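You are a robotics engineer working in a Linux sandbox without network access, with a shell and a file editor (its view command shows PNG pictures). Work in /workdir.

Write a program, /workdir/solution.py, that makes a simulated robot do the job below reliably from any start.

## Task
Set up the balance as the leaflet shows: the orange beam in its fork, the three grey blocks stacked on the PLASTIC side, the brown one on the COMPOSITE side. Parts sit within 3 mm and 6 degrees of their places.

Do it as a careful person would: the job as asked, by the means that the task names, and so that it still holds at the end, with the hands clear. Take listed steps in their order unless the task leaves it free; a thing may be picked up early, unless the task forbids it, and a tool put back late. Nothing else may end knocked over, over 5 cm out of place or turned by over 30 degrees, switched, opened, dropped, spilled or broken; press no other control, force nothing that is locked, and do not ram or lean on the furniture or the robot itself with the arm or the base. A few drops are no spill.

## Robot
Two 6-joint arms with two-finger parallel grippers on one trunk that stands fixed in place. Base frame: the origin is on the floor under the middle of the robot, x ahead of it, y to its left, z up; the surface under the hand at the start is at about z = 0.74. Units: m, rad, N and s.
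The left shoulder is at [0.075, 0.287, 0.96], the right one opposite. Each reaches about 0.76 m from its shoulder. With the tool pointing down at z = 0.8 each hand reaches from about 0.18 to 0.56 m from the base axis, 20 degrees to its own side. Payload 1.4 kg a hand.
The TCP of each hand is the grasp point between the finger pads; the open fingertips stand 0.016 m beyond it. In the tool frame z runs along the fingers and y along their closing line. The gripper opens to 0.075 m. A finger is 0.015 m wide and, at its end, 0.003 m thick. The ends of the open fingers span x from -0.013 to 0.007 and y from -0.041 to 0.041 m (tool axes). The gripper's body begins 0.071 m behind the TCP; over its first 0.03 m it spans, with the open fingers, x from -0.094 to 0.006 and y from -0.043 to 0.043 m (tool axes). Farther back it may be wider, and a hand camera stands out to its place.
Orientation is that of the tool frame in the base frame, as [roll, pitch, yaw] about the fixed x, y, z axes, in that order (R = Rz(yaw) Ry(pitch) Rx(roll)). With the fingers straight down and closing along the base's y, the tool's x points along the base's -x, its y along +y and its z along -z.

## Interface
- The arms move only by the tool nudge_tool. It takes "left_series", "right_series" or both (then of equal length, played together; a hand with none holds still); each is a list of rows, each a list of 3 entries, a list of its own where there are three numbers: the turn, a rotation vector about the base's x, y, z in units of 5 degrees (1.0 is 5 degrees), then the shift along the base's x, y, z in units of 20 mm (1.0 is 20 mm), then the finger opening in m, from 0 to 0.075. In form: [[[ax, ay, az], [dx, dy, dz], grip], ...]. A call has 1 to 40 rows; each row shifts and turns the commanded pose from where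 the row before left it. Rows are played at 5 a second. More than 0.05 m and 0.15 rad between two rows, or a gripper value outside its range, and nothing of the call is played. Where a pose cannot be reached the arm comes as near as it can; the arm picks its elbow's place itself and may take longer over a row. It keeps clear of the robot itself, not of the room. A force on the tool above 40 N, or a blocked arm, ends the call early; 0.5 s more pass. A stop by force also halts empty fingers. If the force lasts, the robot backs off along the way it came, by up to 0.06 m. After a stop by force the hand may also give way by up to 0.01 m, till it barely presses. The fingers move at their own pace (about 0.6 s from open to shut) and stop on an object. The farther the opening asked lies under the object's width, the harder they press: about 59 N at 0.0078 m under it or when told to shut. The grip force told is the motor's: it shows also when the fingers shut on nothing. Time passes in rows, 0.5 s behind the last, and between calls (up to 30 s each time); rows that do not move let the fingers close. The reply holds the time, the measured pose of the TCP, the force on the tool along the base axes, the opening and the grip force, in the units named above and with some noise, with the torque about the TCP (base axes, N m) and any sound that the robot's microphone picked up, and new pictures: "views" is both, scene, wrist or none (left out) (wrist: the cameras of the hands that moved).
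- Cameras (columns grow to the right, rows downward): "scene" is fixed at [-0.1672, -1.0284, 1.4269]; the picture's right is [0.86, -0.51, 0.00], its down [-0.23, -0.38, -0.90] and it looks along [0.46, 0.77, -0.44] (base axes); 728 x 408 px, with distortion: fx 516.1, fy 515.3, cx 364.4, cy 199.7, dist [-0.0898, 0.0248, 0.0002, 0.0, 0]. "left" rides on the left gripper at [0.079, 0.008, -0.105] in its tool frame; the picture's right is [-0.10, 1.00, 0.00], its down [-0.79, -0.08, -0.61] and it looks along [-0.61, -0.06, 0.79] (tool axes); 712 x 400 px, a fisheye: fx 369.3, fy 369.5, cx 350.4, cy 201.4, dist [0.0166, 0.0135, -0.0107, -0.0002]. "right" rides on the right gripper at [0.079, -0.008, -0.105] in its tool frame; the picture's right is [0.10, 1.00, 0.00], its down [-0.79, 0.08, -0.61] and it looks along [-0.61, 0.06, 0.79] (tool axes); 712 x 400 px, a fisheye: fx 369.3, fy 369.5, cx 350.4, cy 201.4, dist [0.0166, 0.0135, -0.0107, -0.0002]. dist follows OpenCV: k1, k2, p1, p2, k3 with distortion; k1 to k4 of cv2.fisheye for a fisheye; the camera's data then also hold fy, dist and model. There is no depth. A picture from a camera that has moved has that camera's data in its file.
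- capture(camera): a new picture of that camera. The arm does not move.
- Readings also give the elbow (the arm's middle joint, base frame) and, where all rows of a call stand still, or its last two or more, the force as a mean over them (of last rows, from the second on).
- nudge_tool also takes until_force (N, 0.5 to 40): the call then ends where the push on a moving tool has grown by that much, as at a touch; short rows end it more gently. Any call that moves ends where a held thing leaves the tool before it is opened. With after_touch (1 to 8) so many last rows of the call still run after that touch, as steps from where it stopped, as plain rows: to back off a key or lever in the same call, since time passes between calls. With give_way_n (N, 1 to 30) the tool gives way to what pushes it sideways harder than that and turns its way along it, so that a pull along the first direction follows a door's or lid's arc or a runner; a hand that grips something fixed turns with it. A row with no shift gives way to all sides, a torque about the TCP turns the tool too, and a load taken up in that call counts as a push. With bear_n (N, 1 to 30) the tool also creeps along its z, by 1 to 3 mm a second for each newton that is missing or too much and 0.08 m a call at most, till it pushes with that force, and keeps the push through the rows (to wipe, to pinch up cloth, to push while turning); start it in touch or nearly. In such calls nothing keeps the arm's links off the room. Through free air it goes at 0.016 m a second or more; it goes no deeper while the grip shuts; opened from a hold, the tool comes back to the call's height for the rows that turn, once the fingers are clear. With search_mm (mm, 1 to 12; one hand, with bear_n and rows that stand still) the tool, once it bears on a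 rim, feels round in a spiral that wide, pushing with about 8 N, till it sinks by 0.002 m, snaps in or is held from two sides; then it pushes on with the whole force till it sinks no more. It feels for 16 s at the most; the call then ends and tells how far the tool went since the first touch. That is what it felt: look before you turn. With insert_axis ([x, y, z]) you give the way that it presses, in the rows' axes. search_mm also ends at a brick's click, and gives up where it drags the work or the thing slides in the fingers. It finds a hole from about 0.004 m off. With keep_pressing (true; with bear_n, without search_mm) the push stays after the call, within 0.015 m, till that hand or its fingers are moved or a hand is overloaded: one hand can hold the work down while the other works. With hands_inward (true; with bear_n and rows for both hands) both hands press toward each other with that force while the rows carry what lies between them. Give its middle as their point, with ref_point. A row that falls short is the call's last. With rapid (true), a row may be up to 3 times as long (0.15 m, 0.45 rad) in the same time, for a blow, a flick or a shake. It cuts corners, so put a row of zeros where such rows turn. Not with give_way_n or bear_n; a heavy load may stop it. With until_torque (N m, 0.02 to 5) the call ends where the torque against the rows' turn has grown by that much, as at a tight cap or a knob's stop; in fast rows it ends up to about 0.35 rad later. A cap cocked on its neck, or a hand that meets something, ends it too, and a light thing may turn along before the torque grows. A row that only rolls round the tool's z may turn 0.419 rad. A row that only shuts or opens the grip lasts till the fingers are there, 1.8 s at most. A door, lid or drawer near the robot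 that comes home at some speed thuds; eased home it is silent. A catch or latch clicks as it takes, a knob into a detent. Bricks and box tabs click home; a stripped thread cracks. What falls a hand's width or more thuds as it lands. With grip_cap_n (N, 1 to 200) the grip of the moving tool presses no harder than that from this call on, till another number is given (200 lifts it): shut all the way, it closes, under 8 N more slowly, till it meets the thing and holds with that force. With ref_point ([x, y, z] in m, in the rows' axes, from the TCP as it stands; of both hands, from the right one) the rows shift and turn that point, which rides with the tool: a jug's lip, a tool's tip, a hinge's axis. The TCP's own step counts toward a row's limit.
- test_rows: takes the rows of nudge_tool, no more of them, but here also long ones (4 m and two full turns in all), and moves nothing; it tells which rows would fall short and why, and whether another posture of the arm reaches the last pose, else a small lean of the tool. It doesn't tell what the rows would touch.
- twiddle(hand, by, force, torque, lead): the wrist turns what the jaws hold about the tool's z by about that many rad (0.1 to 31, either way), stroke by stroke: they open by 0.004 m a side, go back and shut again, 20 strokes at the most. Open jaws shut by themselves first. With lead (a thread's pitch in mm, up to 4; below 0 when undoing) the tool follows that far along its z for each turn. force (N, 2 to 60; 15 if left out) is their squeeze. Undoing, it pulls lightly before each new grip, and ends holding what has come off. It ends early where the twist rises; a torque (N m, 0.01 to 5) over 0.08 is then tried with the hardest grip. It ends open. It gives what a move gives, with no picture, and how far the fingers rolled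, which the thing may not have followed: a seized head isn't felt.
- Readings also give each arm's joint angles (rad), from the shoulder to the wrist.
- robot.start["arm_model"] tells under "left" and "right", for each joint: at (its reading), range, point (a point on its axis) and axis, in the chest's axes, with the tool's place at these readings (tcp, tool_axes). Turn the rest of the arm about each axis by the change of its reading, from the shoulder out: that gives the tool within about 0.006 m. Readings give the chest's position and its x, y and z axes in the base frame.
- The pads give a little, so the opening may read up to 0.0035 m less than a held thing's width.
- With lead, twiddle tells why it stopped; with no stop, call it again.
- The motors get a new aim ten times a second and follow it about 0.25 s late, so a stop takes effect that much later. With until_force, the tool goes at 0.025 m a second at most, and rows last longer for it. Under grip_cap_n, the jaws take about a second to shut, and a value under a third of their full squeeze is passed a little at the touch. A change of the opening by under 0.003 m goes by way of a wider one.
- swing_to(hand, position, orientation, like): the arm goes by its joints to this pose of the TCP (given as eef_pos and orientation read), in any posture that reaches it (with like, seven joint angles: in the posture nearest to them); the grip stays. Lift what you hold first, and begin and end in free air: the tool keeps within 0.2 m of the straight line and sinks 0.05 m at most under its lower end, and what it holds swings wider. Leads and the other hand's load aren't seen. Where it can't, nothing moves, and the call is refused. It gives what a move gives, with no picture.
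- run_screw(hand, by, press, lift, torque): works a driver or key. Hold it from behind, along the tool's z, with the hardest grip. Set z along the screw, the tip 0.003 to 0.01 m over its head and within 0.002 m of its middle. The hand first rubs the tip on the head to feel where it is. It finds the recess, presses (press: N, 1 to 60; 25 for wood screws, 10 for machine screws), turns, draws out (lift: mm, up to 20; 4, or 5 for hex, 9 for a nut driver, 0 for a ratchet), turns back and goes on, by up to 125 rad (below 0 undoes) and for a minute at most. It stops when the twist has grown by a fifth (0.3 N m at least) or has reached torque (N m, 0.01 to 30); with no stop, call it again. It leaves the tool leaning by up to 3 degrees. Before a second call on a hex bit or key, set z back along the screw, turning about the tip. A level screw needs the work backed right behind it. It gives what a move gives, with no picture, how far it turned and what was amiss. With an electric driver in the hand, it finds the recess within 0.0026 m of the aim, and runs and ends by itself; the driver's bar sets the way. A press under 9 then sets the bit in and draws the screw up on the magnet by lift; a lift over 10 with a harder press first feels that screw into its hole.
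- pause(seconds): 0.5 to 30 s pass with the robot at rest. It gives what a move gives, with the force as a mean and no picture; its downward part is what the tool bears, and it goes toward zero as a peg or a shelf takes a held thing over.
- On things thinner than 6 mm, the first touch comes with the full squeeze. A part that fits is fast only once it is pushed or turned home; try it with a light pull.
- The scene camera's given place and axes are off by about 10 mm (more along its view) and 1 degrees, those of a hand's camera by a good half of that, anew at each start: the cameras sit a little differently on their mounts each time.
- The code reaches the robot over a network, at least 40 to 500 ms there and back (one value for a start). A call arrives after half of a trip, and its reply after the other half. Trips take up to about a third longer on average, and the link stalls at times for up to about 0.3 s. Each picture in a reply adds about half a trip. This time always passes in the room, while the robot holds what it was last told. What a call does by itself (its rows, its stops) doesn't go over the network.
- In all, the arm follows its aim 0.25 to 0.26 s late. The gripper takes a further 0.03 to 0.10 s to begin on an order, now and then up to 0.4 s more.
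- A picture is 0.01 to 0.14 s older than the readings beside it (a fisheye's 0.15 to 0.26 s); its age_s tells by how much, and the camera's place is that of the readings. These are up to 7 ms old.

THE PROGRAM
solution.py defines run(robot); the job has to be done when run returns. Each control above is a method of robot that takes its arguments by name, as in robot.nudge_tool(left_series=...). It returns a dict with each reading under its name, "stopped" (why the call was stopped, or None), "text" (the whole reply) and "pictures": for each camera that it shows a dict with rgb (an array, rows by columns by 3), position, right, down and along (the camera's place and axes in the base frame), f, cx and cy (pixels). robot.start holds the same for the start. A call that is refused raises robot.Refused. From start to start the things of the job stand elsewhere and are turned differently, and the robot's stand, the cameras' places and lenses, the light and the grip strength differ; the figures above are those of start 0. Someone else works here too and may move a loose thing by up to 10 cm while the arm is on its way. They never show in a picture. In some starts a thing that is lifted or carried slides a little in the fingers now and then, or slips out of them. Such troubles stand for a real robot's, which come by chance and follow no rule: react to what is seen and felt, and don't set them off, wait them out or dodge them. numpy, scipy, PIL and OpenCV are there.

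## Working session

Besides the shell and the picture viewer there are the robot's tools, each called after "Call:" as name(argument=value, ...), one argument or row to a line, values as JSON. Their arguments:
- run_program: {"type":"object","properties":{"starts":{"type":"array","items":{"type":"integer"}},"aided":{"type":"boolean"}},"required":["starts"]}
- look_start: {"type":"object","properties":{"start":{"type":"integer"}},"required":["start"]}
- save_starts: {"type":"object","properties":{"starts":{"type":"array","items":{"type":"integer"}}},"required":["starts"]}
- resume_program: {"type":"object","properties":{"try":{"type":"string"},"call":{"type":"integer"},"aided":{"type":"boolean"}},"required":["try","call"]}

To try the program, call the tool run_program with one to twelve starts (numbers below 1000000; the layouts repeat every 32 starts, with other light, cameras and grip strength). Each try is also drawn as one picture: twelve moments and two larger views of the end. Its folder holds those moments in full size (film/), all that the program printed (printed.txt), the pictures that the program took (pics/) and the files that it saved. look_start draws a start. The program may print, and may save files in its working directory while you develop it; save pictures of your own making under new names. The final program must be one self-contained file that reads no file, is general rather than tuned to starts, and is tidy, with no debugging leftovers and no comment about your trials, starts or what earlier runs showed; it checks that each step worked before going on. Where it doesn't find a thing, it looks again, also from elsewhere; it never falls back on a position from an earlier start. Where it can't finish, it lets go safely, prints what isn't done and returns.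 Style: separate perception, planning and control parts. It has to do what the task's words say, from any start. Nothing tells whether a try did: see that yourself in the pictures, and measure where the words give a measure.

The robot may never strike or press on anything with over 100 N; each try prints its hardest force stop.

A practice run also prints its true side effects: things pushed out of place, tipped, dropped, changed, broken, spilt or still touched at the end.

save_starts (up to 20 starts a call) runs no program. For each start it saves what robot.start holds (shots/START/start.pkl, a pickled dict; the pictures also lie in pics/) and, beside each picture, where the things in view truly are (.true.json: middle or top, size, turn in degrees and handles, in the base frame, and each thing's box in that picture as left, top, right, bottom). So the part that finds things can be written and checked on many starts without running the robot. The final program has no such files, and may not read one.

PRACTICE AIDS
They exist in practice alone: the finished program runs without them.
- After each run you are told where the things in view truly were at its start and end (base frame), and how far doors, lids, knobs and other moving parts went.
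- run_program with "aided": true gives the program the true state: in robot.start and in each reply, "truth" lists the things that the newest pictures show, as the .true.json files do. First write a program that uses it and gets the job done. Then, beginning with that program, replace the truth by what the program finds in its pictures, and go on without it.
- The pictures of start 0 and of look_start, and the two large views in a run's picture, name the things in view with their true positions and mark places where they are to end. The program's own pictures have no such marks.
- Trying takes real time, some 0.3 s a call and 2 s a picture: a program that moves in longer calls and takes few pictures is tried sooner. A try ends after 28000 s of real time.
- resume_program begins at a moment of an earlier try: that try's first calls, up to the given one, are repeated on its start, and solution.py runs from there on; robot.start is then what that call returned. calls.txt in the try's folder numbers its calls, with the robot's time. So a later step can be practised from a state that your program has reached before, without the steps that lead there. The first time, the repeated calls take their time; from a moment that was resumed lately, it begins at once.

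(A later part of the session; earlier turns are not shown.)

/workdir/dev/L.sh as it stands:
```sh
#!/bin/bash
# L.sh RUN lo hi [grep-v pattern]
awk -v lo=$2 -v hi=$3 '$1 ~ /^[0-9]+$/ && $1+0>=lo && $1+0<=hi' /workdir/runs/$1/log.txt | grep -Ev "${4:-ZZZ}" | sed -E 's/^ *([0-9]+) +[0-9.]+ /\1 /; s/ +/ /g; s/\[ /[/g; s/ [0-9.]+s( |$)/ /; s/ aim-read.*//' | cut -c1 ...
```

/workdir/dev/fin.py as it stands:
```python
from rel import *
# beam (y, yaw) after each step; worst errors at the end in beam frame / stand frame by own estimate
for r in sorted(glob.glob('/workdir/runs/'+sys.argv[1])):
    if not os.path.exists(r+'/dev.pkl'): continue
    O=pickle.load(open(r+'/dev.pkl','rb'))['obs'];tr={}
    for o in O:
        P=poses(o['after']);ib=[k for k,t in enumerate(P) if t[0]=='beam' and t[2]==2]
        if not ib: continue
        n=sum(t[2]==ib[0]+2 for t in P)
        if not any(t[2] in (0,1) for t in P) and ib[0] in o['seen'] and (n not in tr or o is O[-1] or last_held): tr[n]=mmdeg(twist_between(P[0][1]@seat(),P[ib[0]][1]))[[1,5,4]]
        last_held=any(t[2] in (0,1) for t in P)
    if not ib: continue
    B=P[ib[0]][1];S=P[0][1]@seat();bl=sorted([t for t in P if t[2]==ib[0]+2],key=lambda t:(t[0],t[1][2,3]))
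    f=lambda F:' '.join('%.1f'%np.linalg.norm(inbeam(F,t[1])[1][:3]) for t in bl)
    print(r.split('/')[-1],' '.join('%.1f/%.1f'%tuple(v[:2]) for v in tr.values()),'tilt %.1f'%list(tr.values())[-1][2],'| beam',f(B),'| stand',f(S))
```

```bash
cd /workdir; wc -l src/*; cat src/i_job*
```

```text
   222 src/a_geometry.py
    67 src/b_shapes.py
   177 src/c_camera.py
   163 src/d_search.py
   123 src/e_arm.py
   272 src/f_scene.py
   375 src/g_plan.py
   173 src/h_hand.py
   364 src/i_job.py
  1936 total


# ======================================================================================================================
# Control: the job
# ======================================================================================================================

ROUGHLY = twist(3, 2.5)


class Job:
    MOST_TURNS, MOST_MISHAPS, MOST_SWEEPS = 70, 10, 3

    def __init__(self, robot):
        self.robot = robot
        self.hands = [Hand(robot, "left"), Hand(robot, "right")]
        self.scene = Scene()
        self.planner = Planner(self.scene, self.hands)
        self.placed = []  # the things that were seen in their places, in the order of the steps
        self.tries = collections.Counter()  # how often a thing has been left on the balance for each step
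        self.pick = None   # how the thing that is being fetched or carried is taken
        self.mishaps = 0   # the setbacks since a thing was last taken or let go
        self.sweeps = 0    # the searches in vain since then

    # Moving and looking

    def travel(self, hand, goal, opening=None, hover=None):
        """Brings the hand to the goal, or with `hover` to a pose at least so far over it; the other hand makes way."""
        for other in self.hands:
            if other is not hand:
                self.park(other)
        self.go(hand, goal, opening, hover)

    def go(self, hand, goal, opening=None, hover=None):
        route = self.planner.route(hand, goal, max(opening or 0.0, hand.width), hover or 0.0)
        if route is None:
            raise Setback(f"there is no free way for the {hand.side} hand")
        route = route if hover is None else route[:2]
        if opening is not None:
            hand.follow(route[:1], 0.022)
            hand.grip, route = opening, route[1:]
        hand.follow(route, 0.014 if self.scene.load_of(hand) else 0.022)

    def park(self, hand):
        if distance(hand.tool.pose, hand.aloft()) > 0.05:
            self.go(hand, hand.aloft())

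    def look(self, hand, *things):
        """Takes a picture, or two, that must show these things."""
        for _ in range(2):
            seen = self.scene.observe(hand)
            unseen = [thing for thing in things if thing not in seen]
            if not unseen:
                return
            if unseen[0].lost:
                raise Setback(f"the {unseen[0].name} is no longer where it was")
        raise Setback(f"the {hand.side} camera does not show the {unseen[0].name} where it should be")

    def align(self, hand, body, goal, tolerance, watched, tries=3):
        """Moves and looks till the picture shows the body at the goal, which is a function; says whether it does."""
        for leeway in 1 + 0.1 * np.arange(tries):
            hand.settle(body, goal(), 0.8 * tolerance, 3)
            self.look(hand, *watched)
            if within(body, goal(), leeway * tolerance):
                return True
        return False

    def view(self, hand, point, swing, away=0.16):
        """Looks at the point from a vantage; returns what is seen, or None if the hand cannot get to one."""
        tool = self.planner.vantage(hand, point, swing, away)
        if tool is None or self.planner.route(hand, tool, hand.width) is None:
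            return None
        self.travel(hand, tool, 3 * MM)
        return self.scene.observe(hand, surveying=True)

    # Finding the things and checking the work

    def begin(self):
        """Has both hands look over the table from high up, till each has seen the stand and the leaflet is found."""
        for hand in self.hands:
            hand.follow([arc(hand, hand.tool.pose, hand.aloft(), False)], 0.022)
            hand.find_mount()
        for x in (0.31, 0.36, 0.27):
            for hand in [hand for hand in self.hands if not (hand.calibration.begun and self.scene.one("leaflet"))]:
                hand.grip = 3 * MM
                for y in (0.39, 0.25, 0.1):
                    hand.move(hand.tool, [hand.aloft(x, y)], 0.022)
                    self.scene.observe(hand, surveying=True)
                hand.move(hand.tool, [hand.aloft()], 0.022)

    def search(self):
        """Looks for the missing things all over the table, from another side each time."""
        swing = (0, 30, -30)[self.sweeps]
        self.sweeps += 1
        for point in self.planner.search_points():
            hands = sorted(self.hands, key=lambda hand: np.linalg.norm(point - hand.shoulder))
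            any(self.view(hand, point, swing, away=0.2) is not None for hand in hands)
            if not self.scene.missing() or self.strays():
                self.sweeps = 0
                return

    def inspect(self, thing):
        """Takes a closer look at a thing on the balance; it is lost if no view shows it."""
        point = apply(thing.pose, CENTRES[thing.shape])[0]
        hands = sorted(self.hands, key=lambda hand: distance(hand.tool.pose, thing.pose))
        views = (self.view(hand, point, swing) for swing in (0, 30, -30) for hand in hands)
        if not any(thing in seen for seen in itertools.islice((seen for seen in views if seen is not None), 3)):
            self.scene.lose(thing)

    def review(self, doubted=()):
        """Notes which steps are done. What is doubted, or seems to be wanting, gets a closer look first."""
        placed = []
        for step in STEPS:
            things = [thing for thing in self.on_balance() if thing.name == step.name and thing not in placed]
            if not things:
                break
            thing = min(things, key=lambda thing: distance(thing.local, step.place))
            lenient = (thing in self.placed and len(self.on_balance()) > 1) or self.tries[step.words] > 2

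            def will_do():
                return not thing.lost and sits(thing, step) and (lenient or is_neat(thing, step, placed))

            if (thing in doubted or not will_do()) and not self.scene.covered(thing):
                self.inspect(thing)
            if not will_do():
                break
            placed.append(thing)
        self.placed = placed

    def on_balance(self):
        return [thing for thing in self.scene.present if self.scene.one("stand") in thing.lineage[1:]]

    def strays(self):
        """The things that lie askew, and the blocks on the balance that are not in their places; uppermost first."""
        things = [thing for thing in self.scene.present if is_askew(thing)]
        things += [thing for thing in self.on_balance() if thing.shape is BLOCK and thing not in self.placed]
        return sorted(things, key=lambda thing: (
            thing.shape is BEAM, thing.name == "brown" and not is_askew(thing), -thing.pose[2, 3]))

    def spares(self, step):
        """The things that could be used for the step, the nearest first."""
        goal = self.scene.one(step.bearer).pose @ step.place
        return sorted(set(self.scene.named(step.name)) - set(self.placed), key=lambda thing: distance(thing.pose, goal))

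    # Taking

    def fetch(self, step):
        """Takes a thing for the step, or first one that has strayed."""
        strays = self.strays()
        choices = [(strays, step)] if len(strays) == 1 and strays[0].name == step.name else []
        choices += [([stray], None) for stray in strays]
        if not any(self.planner.is_in_the_way(stray, step) for stray in strays):
            choices.append((self.spares(step), step))
        self.pick = next(filter(None, (self.planner.choose_pick(*choice) for choice in choices)), None)
        if self.pick is None:
            thing = (strays or self.spares(step))[0]
            self.inspect(thing)
            raise Setback(f"no hand can take the {thing.name}")
        hand, thing, grasp, turned = self.pick
        planned_at = thing.pose

        def tool(backed):
            if not within(thing, planned_at, twist(12, 8)):
                raise Setback(f"the {thing.name} has been moved")
            return thing.pose @ turned @ shifted(grasp.tool, backed * grasp.back)

        self.travel(hand, tool(1), grasp.opening, hover=0.05)
        self.scene.observe(hand)
        if thing.lost:
            raise Setback(f"the {thing.name} is no longer where it was")
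        self.align(hand, hand.tool, lambda: tool(1), ROUGHLY, [thing])
        self.align(hand, hand.tool, lambda: tool(0), twist(2, 2), [thing])
        self.take(hand, thing, grasp, turned)

    def take(self, hand, thing, grasp, turned):
        hand.shut()
        if not -4.5 * MM < hand.width - held_width(thing, grasp.tool) < 2 * MM:
            hand.let_go(grasp.opening)
            raise Setback(f"the fingers did not close on the {thing.name}")
        miss = twist_between(thing.pose @ turned @ grasp.tool, hand.tool.pose)
        thing.parent, thing.local = hand.tool, inverse(stepped(grasp.tool, miss * (1, 0, 1, 0, 1, 0)))
        hand.bear(thing)
        self.mishaps = self.sweeps = 0
        hand.settle(hand.tool, raised(hand.tool.pose, LIFT[thing.shape]), twist(5, 3), 3)
        self.look(hand, thing)

    # Setting down

    def deliver(self, hand, step):
        """Brings the thing in the hand to the step's place if it can, or else to the table."""
        thing = self.scene.load_of(hand)
        grasp, place = self.pick.grasp._replace(tool=inverse(thing.local)), None
        if thing.name != step.name or any(self.planner.is_in_the_way(stray, step) for stray in self.strays()):
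            step = None
        elif self.mishaps < 3:
            place = self.planner.final_place(hand, thing, grasp, step, Planner.WAY_ROOM)
        bearer = self.scene.one(step.bearer) if place is not None else None
        if bearer is None:
            places = (self.planner.waiting_place(hand, thing, grasp, onward) for onward in (step, None))
            place = next((place for place in places if place is not None), None)
            self.planner.note_failure(self.pick)
        if place is None:
            raise Setback(f"there is no place for the {thing.name}")

        def bring(height, tolerance, tries):
            return self.align(hand, thing, lambda: (bearer.pose if bearer else np.eye(4)) @ raised(place, height * MM),
                              tolerance, [thing, bearer] if bearer else [thing], tries)

        above = raised(bearer.pose @ place if bearer else place, LIFT[thing.shape])
        if not within(thing, above, twist((8, 8, 14), 6)):
            self.travel(hand, above @ grasp.tool, hover=0.015)
            self.look(hand, thing)
        bring(LIFT[thing.shape] / MM, ROUGHLY, 3)
        if bearer is None:
            there = bring(2, twist((5, 5, 2), (1.5, 1.5, 3)), 4)
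        elif thing.shape is BEAM:
            there = (bring(27, twist((2.5, 1.6, 4.5), 1.5), 4)
                     and hand.lower(thing, bearer.pose @ raised(place, 9 * MM))
                     and bring(9, twist((1.6, 1.4, 2.5), 1.2), 4)
                     and bring(1.5, twist((1.1, 0.6, 1.3), (1, 1.5, 0.5)), 7))
        elif goes_in_tray(step):
            there = self.put_in_tray(hand, thing, bearer, place)
        else:
            there = self.put_on_stack(hand, thing, bearer, place, step is STEPS[-1])
        if not there:
            raise Setback(f"the {thing.name} would not go to its place")
        if bearer:
            self.tries[step.words] += 1
        self.release(hand, thing, bearer, grasp, look_twice=bearer is not None and not goes_in_tray(step))

    def put_in_tray(self, hand, block, beam, place):
        """Dips the block's far, outer corner into the tray, slides it home and levels it. The tray sinks with it."""
        over_rim = tipped(place, 2.3, TRAY_RIM - TRAY_FLOOR + 4)
        closely, nearly = twist((1.3, 1.3, 2), (1.2, 1.2, 0.8)), twist((1.2, 1.2, 1.6), 1.5)
        if not self.align(hand, block, lambda: beam.pose @ over_rim, closely, [block, beam], 5):
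            return False
        dipped, home = beam.pose @ tipped(place, 2.3, 1.5), tipped(place, 0.2, 0.8)
        hand.move(block, [dipped], 3 * MM)
        hand.settle(block, dipped, twist((2, 2, 1.5), 2), 1)
        hand.move(block, [beam.pose @ home, swung(beam, FULL_TILT) @ home], 3 * MM)
        self.look(hand, block, beam)
        if not within(block, swung(beam, FULL_TILT) @ home, nearly):
            self.align(hand, block, lambda: swung(beam, FULL_TILT) @ home, nearly, [block, beam], 2)
        goal = middle = swung(beam, FULL_TILT, centring=1) @ raised(place, 0.5 * MM)
        for _ in range(6):
            hand.move(block, [goal], 3 * MM)
            self.look(hand, block, beam)
            jammed = abs(twist_between(seat(), beam.local)[3]) > 2.2 * DEG
            if jammed or not within(block, beam.pose @ place, twist((2.5, 2.5, 3.2), 2.3)):
                return False
            askew = yaw_of(beam.local)
            if abs(askew) < 0.4 * DEG and within(block, middle, twist((1.3, 1.3, 2.5), 2)):
                break
            against_wall = beam.local[1, 3] - np.sign(askew * place[0, 3]) * TRAY_PLAY * MM  # to push the beam straight
            goal = middle if abs(askew) < 0.4 * DEG else shifted(middle, against_wall * beam.parent.pose[:3, 1])
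        return True

    def put_on_stack(self, hand, block, beam, place, last):
        """Brings the block just over the one under it. The last one sinks with the stack till the beam is level."""
        place = shifted(place, 0.4 * (self.placed[-1].local - place)[:3, 3] * (1, 1, 0))
        stages = [(7, None, twist((1.5, 1.5, 2), 1.5)), (0.8, None, twist(0.9, 1.2))]
        if last:
            stages.append((0, 0, twist((0.9, 0.9, 0.8), 1.2)))
        return all(self.align(hand, block, lambda: swung(beam, tilt, centring=0.5) @ raised(place, height * MM),
                              tolerance, [block, beam], 6) for height, tilt, tolerance in stages)

    def release(self, hand, thing, bearer, grasp, look_twice):
        way_out = thing.pose[:3, :3] @ grasp.back
        self.scene.set_down(thing, bearer)
        self.pick, self.mishaps = None, 0
        hand.let_go(grasp.opening)
        hand.settle(hand.tool, shifted(hand.tool.pose, way_out), twist(6, 3), 2)
        seen = self.scene.observe(hand)
        self.review(doubted=[thing] if look_twice or thing not in seen else [])

    def put_down(self, hand):
        """Lets go of what the hand holds without the camera's help: over free table if it can, and as low as can be."""
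        thing = self.scene.load_of(hand)
        grasp = self.pick.grasp._replace(tool=inverse(thing.local))
        with contextlib.suppress(Setback):
            place = self.planner.waiting_place(hand, thing, grasp, None)
            if place is not None:
                self.travel(hand, raised(place @ grasp.tool, LIFT[thing.shape]))
        with contextlib.suppress(Setback):
            hand.settle(hand.tool, self.planner.lowest(hand), twist(3, 3), 2)
        hand.let_go(grasp.opening)
        self.scene.lose(thing)
        self.pick = None
        hand.settle(hand.tool, self.planner.way_out(hand), twist(6, 3), 2)

    # The whole

    def advance(self):
        """Does the next thing that there is to do; says whether there was any."""
        step = STEPS[len(self.placed)]
        wanted = set(self.scene.missing()) - {"leaflet"}
        if self.pick and self.scene.load_of(self.pick.hand):
            if self.mishaps < 6:
                self.deliver(self.pick.hand, step)
            else:
                self.put_down(self.pick.hand)
        elif self.strays() or (self.spares(step) and (self.sweeps or not wanted)):
            self.fetch(step)
        elif self.sweeps < self.MOST_SWEEPS:
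            self.search()
        else:
            print(f"The {step.name} is not to be found.")
            return False
        return True

    def recover(self):
        """Finds out what the hands still hold, takes them away from the work, and looks at how things stand."""
        seen = []
        for hand in self.hands:
            load = self.scene.load_of(hand)
            if load:
                hand.wait()
                if hand.width < held_width(load, inverse(load.local)) - 5 * MM:
                    self.scene.lose(load)
                    hand.drive.weight = 0.0
            if hand.tool.pose[2, 3] < Planner.HIGH - 0.04:
                hand.settle(hand.tool, self.planner.way_out(hand), twist(6, 3), 2)
                seen += self.scene.observe(hand)
        if not any(map(self.scene.load_of, self.hands)):
            self.review(doubted=[thing for thing in self.on_balance()[-1:] if thing not in seen])

    def work(self):
        shaken = False
        for _ in range(self.MOST_TURNS):
            try:
                if shaken:
                    shaken = False
                    self.recover()
                if len(self.placed) == len(STEPS) or self.mishaps > self.MOST_MISHAPS or not self.advance():
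                    return
            except Exception as setback:
                print(f"Setback: {setback}.")
                shaken, self.mishaps = True, self.mishaps + 1
                if self.pick:
                    self.planner.note_failure(self.pick)

    def wind_up(self):
        """Puts down what is still held and takes the hands away."""
        for hand, attempt in itertools.product(self.hands, range(3)):
            with contextlib.suppress(Setback):
                if self.scene.load_of(hand):
                    self.put_down(hand)
                elif attempt and hand.tool.pose[2, 3] < Planner.HIGH:
                    hand.settle(hand.tool, self.planner.way_out(hand), twist(6, 3), 2)
                self.park(hand)


def run(robot):
    job = Job(robot)
    try:
        job.begin()
    except Setback as setback:
        print(f"Setback: {setback}.")
    if job.scene.one("stand"):
        job.work()
        job.wind_up()
    else:
        print("The balance's stand is not to be found.")
    for step in STEPS[len(job.placed):]:
        print(f"Not done: {step.words}.")
```

```bash
cd /workdir; dev/L.sh 027_start197 195 262; cd dev; export OMP_NUM_THREADS=1; python fin.py '027*'
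```

```text
196 look l [0. 0.3 0.3 0. 0.3 0.5] st:0.93/327 br:1.00/79 gr:0.97/115 be:0.98/257 | beam [-0.1 -0.6 0.4 0.2 1.5 -0.3]
197 move [-1.2 -0.9 -0.8 0. -0.3 0.1]
198 look l [-0.5 0.8 -0.3 0.1 -0.1 -0. ] st:0.97/372 br:1.00/62 gr:0.99/142 be:0.99/276 | beam [-0.3 -0.7 0.3 0.1 1.4 -0.4]
198 align True [-1.1 -0.3 -1.7 -0.2 -0.5 0.1] 
199 move [-0.2 1.5 -0.1 -0.2 0. -0.2]
200 look l [-0.1 -0.7 -0.2 -0. -0. -0.1] st:0.99/365 br:1.00/34 gr:1.00/128 be:0.99/263 | beam [-0.2 -0.3 0.1 0. 1.4 -0.4]
200 align True [-0.4 0.9 -0.5 -0.2 -0.4 -0.1] 
200 take left grey 
201 shut 44.0 
202 move [2.1 -0.3 3.7 -0.1 0.1 0.1]
203 look l [1.5 0.4 1.2 0. 0.2 0.1] st:0.98/355 gr:1.00/68 br:1.00/43 gr:0.96/100 be:0.97/287 | beam [-0. -0.3 0.1 0. 3.8 -0.4] load [-1.6 1.6 12.5 -1.9 0.4 -0.2] inhand [0.7 0.1 0.3 -0.3 -0.6 -0.4]
203 deliver left grey block 3 on the PLASTIC tray
204 move [0.1 0. 0.1 -0.3 0. -0. ]
205 look l [-0.8 0.1 -1.1 -0. -0.1 -0. ] st:0.98/334 gr:0.99/89 br:1.00/43 gr:0.95/102 be:0.99/266 | beam [-0.1 -0.5 0.2 0.1 3.8 -0.4] load [0.4 0. 26.3 -0.4 0.2 -0.2] inhand [0.7 0. 0.2 -0.4 -0.5 -0.4]
205 align True [0.4 0. 1.3 -0.4 0.2 -0.2] 
205 put_on_stack left grey beam 
206 move [0.6 -0.8 1.8 0. 0. -0.1]
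207 move [-0.2 0.4 -0.2 0.2 0.1 -0.2]
208 look l [-1. -0.2 -0.1 0. -0.1 -0.1] st:0.99/360 gr:1.00/63 br:1.00/37 gr:0.98/97 be:0.99/275 | beam [-0.1 -0.4 0.2 -0. 3.8 -0.4] load [0.6 -0.2 7.7 -0.3 0.7 -0.2] inhand [1.5 -0.2 0.3 -0.5 -1. -0.4]
208 align True [1.2 0.3 0.7 -0.3 0.7 -0.3] 
209 move [-0.8 -0.7 0.2 -0. 0.1 -0. ]
210 move [-0.7 -0.6 0.1 -0. 0. -0.2]
211 look l [0.4 0.6 0.4 -0.1 -0. -0.1] st:0.99/361 gr:1.00/32 br:1.00/35 gr:0.98/102 be:0.99/265 | beam [-0.1 -0.4 0.2 0. 3.8 -0.4] load [-1.9 -0.7 0.2 -0.3 -0.4 0.3] inhand [0.6 -0. 0.1 -0.5 -0.4 -0.3]
212 move [-0.3 -0.5 -0.4 0. 0. 0.1]
213 look l [0. -0.3 0.1 0. -0. 0. ] st:0.98/358 gr:1.00/32 br:1.00/35 gr:1.00/104 be:0.99/265 | beam [-0.1 -0.5 0.2 -0. 3.8 -0.4] load [-1. -1.4 0.1 -0.1 -0.6 0.3] inhand [0.3 0. 0.1 -0.3 -0.3 -0.4]
213 align True [-0.5 -0.8 -0.7 -0.1 -0.6 0.1] 
214 move [2.8 1. 1.1 0.1 -0.3 0.5]
215 move [0.3 0.3 -1.1 -0.2 -0.4 0.2]
216 move [0.7 -0.3 1.8 0.3 -0.1 -0. ]
217 look l [0.2 0.3 -0.3 0.1 0.1 -0. ] st:0.99/371 gr:1.00/32 br:1.00/35 gr:0.99/109 be:1.00/265 | beam [-0.3 -0.4 0.1 -0. 0.8 -0.4] load [-1. -1. 0.1 -0.5 -0.4 0.3] inhand [-0.5 0.1 0.2 -0.2 0.1 -0.5]
218 move [-0.8 -0.3 1. -0.1 -0.2 -0.1]
219 move [0.1 -0.8 0.3 0. 0.1 0. ]
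220 move [2.1 -0.6 1.3 -0. -0.4 -0.2]
221 look l [-0. -0.3 0.3 0.1 -0. 0.2] st:0.99/382 gr:1.00/54 br:1.00/35 gr:1.00/103 be:1.00/264 | beam [-0.2 -0.3 0. -0. 0.5 -0.5] load [1.9 -1.7 0.3 -0.6 -0.1 0.1] inhand [0.4 0. 0.3 -0.3 -0.3 -0.3]
222 move [-0.6 1.5 0.1 -0. -0.1 0. ]
223 move [-0.7 1.1 -0.1 0.1 0.1 -0.1]
224 move [0.6 -0.1 -0.6 0.1 0.1 -0. ]
225 look l [-0.2 0. -0.5 -0.1 0. -0.1] st:0.98/394 gr:0.94/32 br:1.00/35 gr:1.00/88 be:0.98/263 | beam [-0.3 -0.4 0.1 0. -0.1 -0.3] load [-0.2 -0.7 -0.1 0.1 -0.2 -0. ] inhand [-0.1 -0. 0.2 -0.4 -0. -0.3]
225 align True [0.4 -0. -0.3 -0. -0.2 -0.2] 
225 release left grey beam 
226 let_go 69.7 
227 move [2.5 0.1 0.8 -0. 0.5 0.2]
228 look l [0.9 -0.1 0.6 -0. -0. 0.2] st:0.97/405 br:1.00/64 gr:1.00/142 be:0.99/284 | beam [-0.2 -0.4 0.2 0.2 0.7 -0.5]
228 inspect grey
228 route [452.3 68.5 873. ] [452.3 68.5 873. ] [455.7 94.6 976.1] -> [455.7 94.6 976.1] 
228 route [452.3 68.5 873. ] [452.3 68.5 873. ] [455.7 94.6 976.1] -> [455.7 94.6 976.1] 
231 look l [0.1 -0.2 -0.8 -0.1 -0.1 -0.4] st:0.93/378 br:0.86/95 gr:0.83/185 be:0.97/302 | beam [-0.3 -0.2 0. -0.1 0.6 -0.5]
231 review 4 placed be[-0.3 -0.2 0. -0.1 0.6 -0.5] br[-0.2 -0.8 -0.3 -0. 0.1 0.5] gr[-0. -0.8 -0.2 0. -0.1 -0.1] gr[-1. -1.4 -0. -0. -0. -0.3] gr[0.7 -0.7 0. -0. -0.1 0.3] 
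231 fetch grey block 3 on the PLASTIC tray
231 choose_pick left grey at [504.1 72.2 821.4] grasp 0 turned 0 
231 route [454.9 94.6 975.4] [454.9 94.6 975.4] [456.5 68.4 928.2] -> [456.5 68.4 878.2] 
234 look l [-0. -0.5 0.6 -0.1 0.3 0.3] st:0.93/307 br:1.00/76 gr:0.98/113 be:0.96/256 | beam [-0.1 -0.4 0.3 0.2 0.8 -0.4]
235 move [-1.3 -1.4 -0.1 -0.2 0.2 -0.2]
236 look l [-0.8 1. -0. 0.1 -0.3 -0. ] st:0.96/372 br:1.00/63 gr:1.00/142 be:0.99/275 | beam [-0.3 -0.5 0.2 0.2 0.7 -0.5]
236 align True [-2.7 -1. -0.1 -0.2 -0.1 0.1] 
237 move [-0.2 0.7 1.9 -0.2 -0.1 -0.5]
238 move [0.1 -0.4 0.9 0.1 -0. -0.1]
239 look l [0. -0.1 0.7 0.3 0. -0. ] st:0.99/388 br:1.00/35 gr:1.00/107 be:1.00/261 | beam [-0.3 -0.3 -0. 0.1 0.6 -0.6]
239 align True [-0. -0.5 1. -0.1 -0.2 -0.4] 
239 take left grey 
240 shut 43.3 
241 move [1. 0.5 0.3 -0.1 0.1 0.1]
242 look l [0.5 0.1 -0.2 -0.2 0.1 0. ] st:0.99/345 gr:1.00/75 br:1.00/46 gr:0.97/96 be:0.99/262 | beam [-0.1 -0.4 0.2 0.1 3.8 -0.5] load [-0.6 -0.1 16.9 -2.8 0.3 0.4] inhand [0.8 0.1 0.8 0.3 -0.6 -0.1]
242 deliver left grey block 3 on the PLASTIC tray
243 move [-0.3 -1.8 1.1 -0.4 0. -0.1]
244 look l [-0.5 -0. -0.9 -0.1 -0.2 0. ] st:0.99/337 gr:0.99/90 br:1.00/44 gr:0.96/97 be:0.99/254 | beam [-0.1 -0.5 0.2 0.1 3.8 -0.5] load [-0.1 -1.7 27. -0.3 0.2 0.5] inhand [1. 0.2 0.5 0.4 -0.6 -0.1]
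244 align True [-0.1 -1.7 2. -0.3 0.2 0.5] 
244 put_on_stack left grey beam 
245 move [-0.8 -0.7 1. 0.1 -0.1 -0.3]
246 look l [-0. -0.1 0.1 -0. -0. -0.1] st:0.98/364 gr:1.00/63 br:1.00/41 gr:0.96/89 be:0.99/266 | beam [-0.1 -0.4 0.2 0. 3.8 -0.4] load [-1.2 -1.1 8.4 -0.3 0.5 0.5] inhand [1.6 0.1 1. 0.5 -1.1 0.1]
246 align True [-0.6 -0.5 1.4 -0.3 0.5 0.3] 
247 move [0.6 -0.3 -0.4 0. -0.1 -0.1]
248 look l [-0.1 0.4 -0. 0. 0. -0. ] st:0.99/350 gr:0.96/48 br:1.00/37 gr:0.96/89 be:1.00/265 | beam [-0.1 -0.4 0.2 -0. 3.6 -0.4] load [-0. -0.4 1. -0.2 0.1 0.5] inhand [1.6 0.1 1.3 0.6 -1.3 0.4]
248 align True [0.5 0.2 0.2 -0.2 0.1 0.4] 
249 move [1.7 1. 0.7 -0. -0.3 0.4]
250 move [1.7 0.6 1.2 -0. -0.3 0.3]
251 move [0.5 -0.4 0.2 -0.2 -0.2 -0. ]
252 look l [0.3 -0.4 0.2 0. 0. -0.1] st:0.99/406 gr:0.98/52 br:1.00/37 gr:0.97/89 be:1.00/254 | beam [-0.3 -0.4 0.1 0.1 -0.6 -0.4] load [-0.4 -1.4 1.2 0.3 0. 0.5] inhand [1.5 0. 1.6 0.6 -1.4 0.4]
252 align True [0.2 -0.8 0. -0.3 0. 0.3] 
252 release left grey beam 
253 let_go 69.6 
254 move [3. 0.7 0.4 -0. 0.3 0.4]
255 look l [0.7 0.2 0.6 -0.1 0. 0.1] st:0.98/409 br:1.00/70 gr:1.00/141 be:0.99/305 | beam [-0.3 -0.6 0.2 0.2 1.6 -0.5]
255 inspect grey
255 route [450.2 68.8 870.7] [430.2 67.7 870.7] [455.7 93.7 977.6] -> [455.7 93.7 977.6] 
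255 route [450.2 68.8 870.7] [430.2 67.7 870.7] [455.7 93.7 977.6] -> [455.7 93.7 977.6] 
258 look l [0. -1. -1.4 0. -0.1 -0.2] st:0.91/379 br:0.86/95 gr:0.99/186 be:0.99/296 | beam [-0.3 -0.2 -0. -0.1 1.4 -0.6]
258 review 5 placed be[-0.3 -0.2 -0. -0.1 1.4 -0.6] br[-0.2 -0.8 -0.3 0. 0.1 0.5] gr[-0. -0.8 -0.2 0. -0.1 -0.1] gr[-0.9 -1.5 -0.1 0. -0.1 -0.4] gr[0.3 -2. -0. -0.1 -0.1 0.2] 
258 wind_up
258 route [453.9 94. 978.7] [453.9 94. 978.7] [292. 381. 1000.8] -> [292. 381. 1000.8] 
259 END 5 be[-0.3 -0.2 -0. -0.1 1.4 -0.6] br[-0.2 -0.8 -0.3 0. 0.1 0.5] gr[-0. -0.8 -0.2 0. -0.1 -0.1] gr[-0.9 -1.5 -0.1 0. -0.1 -0.4] gr[0.3 -2. -0. -0.1 -0.1 0.2]
027_start181 0.3/-0.0 0.3/-0.2 0.0/-0.3 -0.3/-0.1 0.1/-0.3 tilt -0.2 | beam 0.9 0.5 1.5 0.2 | stand 1.6 1.1 1.2 0.8
027_start182 -0.5/0.1 -0.6/0.1 -0.6/-0.2 -0.8/-0.1 -0.2/-0.1 tilt 0.6 | beam 1.4 0.7 0.9 0.1 | stand 2.2 1.3 1.5 1.4
027_start184 -0.1/0.1 -0.2/0.3 -0.3/-0.4 -0.4/-0.4 -0.2/-0.5 tilt -0.3 | beam 0.4 0.9 1.9 0.8 | stand 1.0 0.8 1.3 0.5
027_start185 0.9/-0.3 0.8/-0.0 2.0/-0.6 -0.3/-0.1 0.6/-0.2 tilt 0.1 | beam 1.4 1.1 1.2 1.2 | stand 1.2 0.6 1.0 1.1
027_start186 -0.3/-0.1 -0.4/-0.1 -0.9/-0.1 -0.8/-0.3 -0.5/-0.4 tilt -0.2 | beam 0.7 0.7 1.1 1.0 | stand 1.9 0.5 1.6 1.5
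027_start188 -0.7/0.0 -1.2/0.7 -1.2/0.1 -1.4/0.1 -1.1/0.4 tilt 0.1 | beam 1.2 0.6 0.5 0.9 | stand 0.8 2.4 2.4 1.3
027_start189 -0.1/0.1 -0.3/0.2 -0.1/-0.2 -0.3/-0.2 0.1/-0.2 tilt -0.2 | beam 1.2 0.5 1.1 0.6 | stand 1.6 1.0 1.2 0.9
027_start190 -0.4/0.1 -0.7/0.2 -0.2/-0.5 -0.9/-0.1 -0.7/-0.0 tilt 0.1 | beam 1.6 0.5 1.0 1.7 | stand 2.3 0.3 0.7 0.9
027_start193 -0.5/0.0 -0.7/0.3 -0.7/-0.1 -1.0/0.1 -0.9/-0.1 tilt 0.1 | beam 1.7 0.5 0.8 0.6 | stand 2.6 1.1 1.3 1.0
027_start196 -0.7/0.2 -0.6/0.3 -0.6/-0.4 -0.6/-0.4 -0.5/-0.0 tilt 0.3 | beam 0.8 0.8 0.6 1.3 | stand 1.2 1.7 1.3 0.8
027_start197 -0.3/-0.1 -0.6/0.3 -0.4/-0.4 -0.5/-0.5 -0.2/-0.6 tilt 1.4 | beam 0.9 0.8 1.7 2.1 | stand 3.8 3.0 2.9 3.4
027_start198 0.1/0.3 0.1/0.1 0.1/0.3 0.2/0.3 0.0/0.2 tilt -0.2 | beam 1.6 0.7 0.5 0.6 | stand 1.4 0.8 0.3 1.3
```

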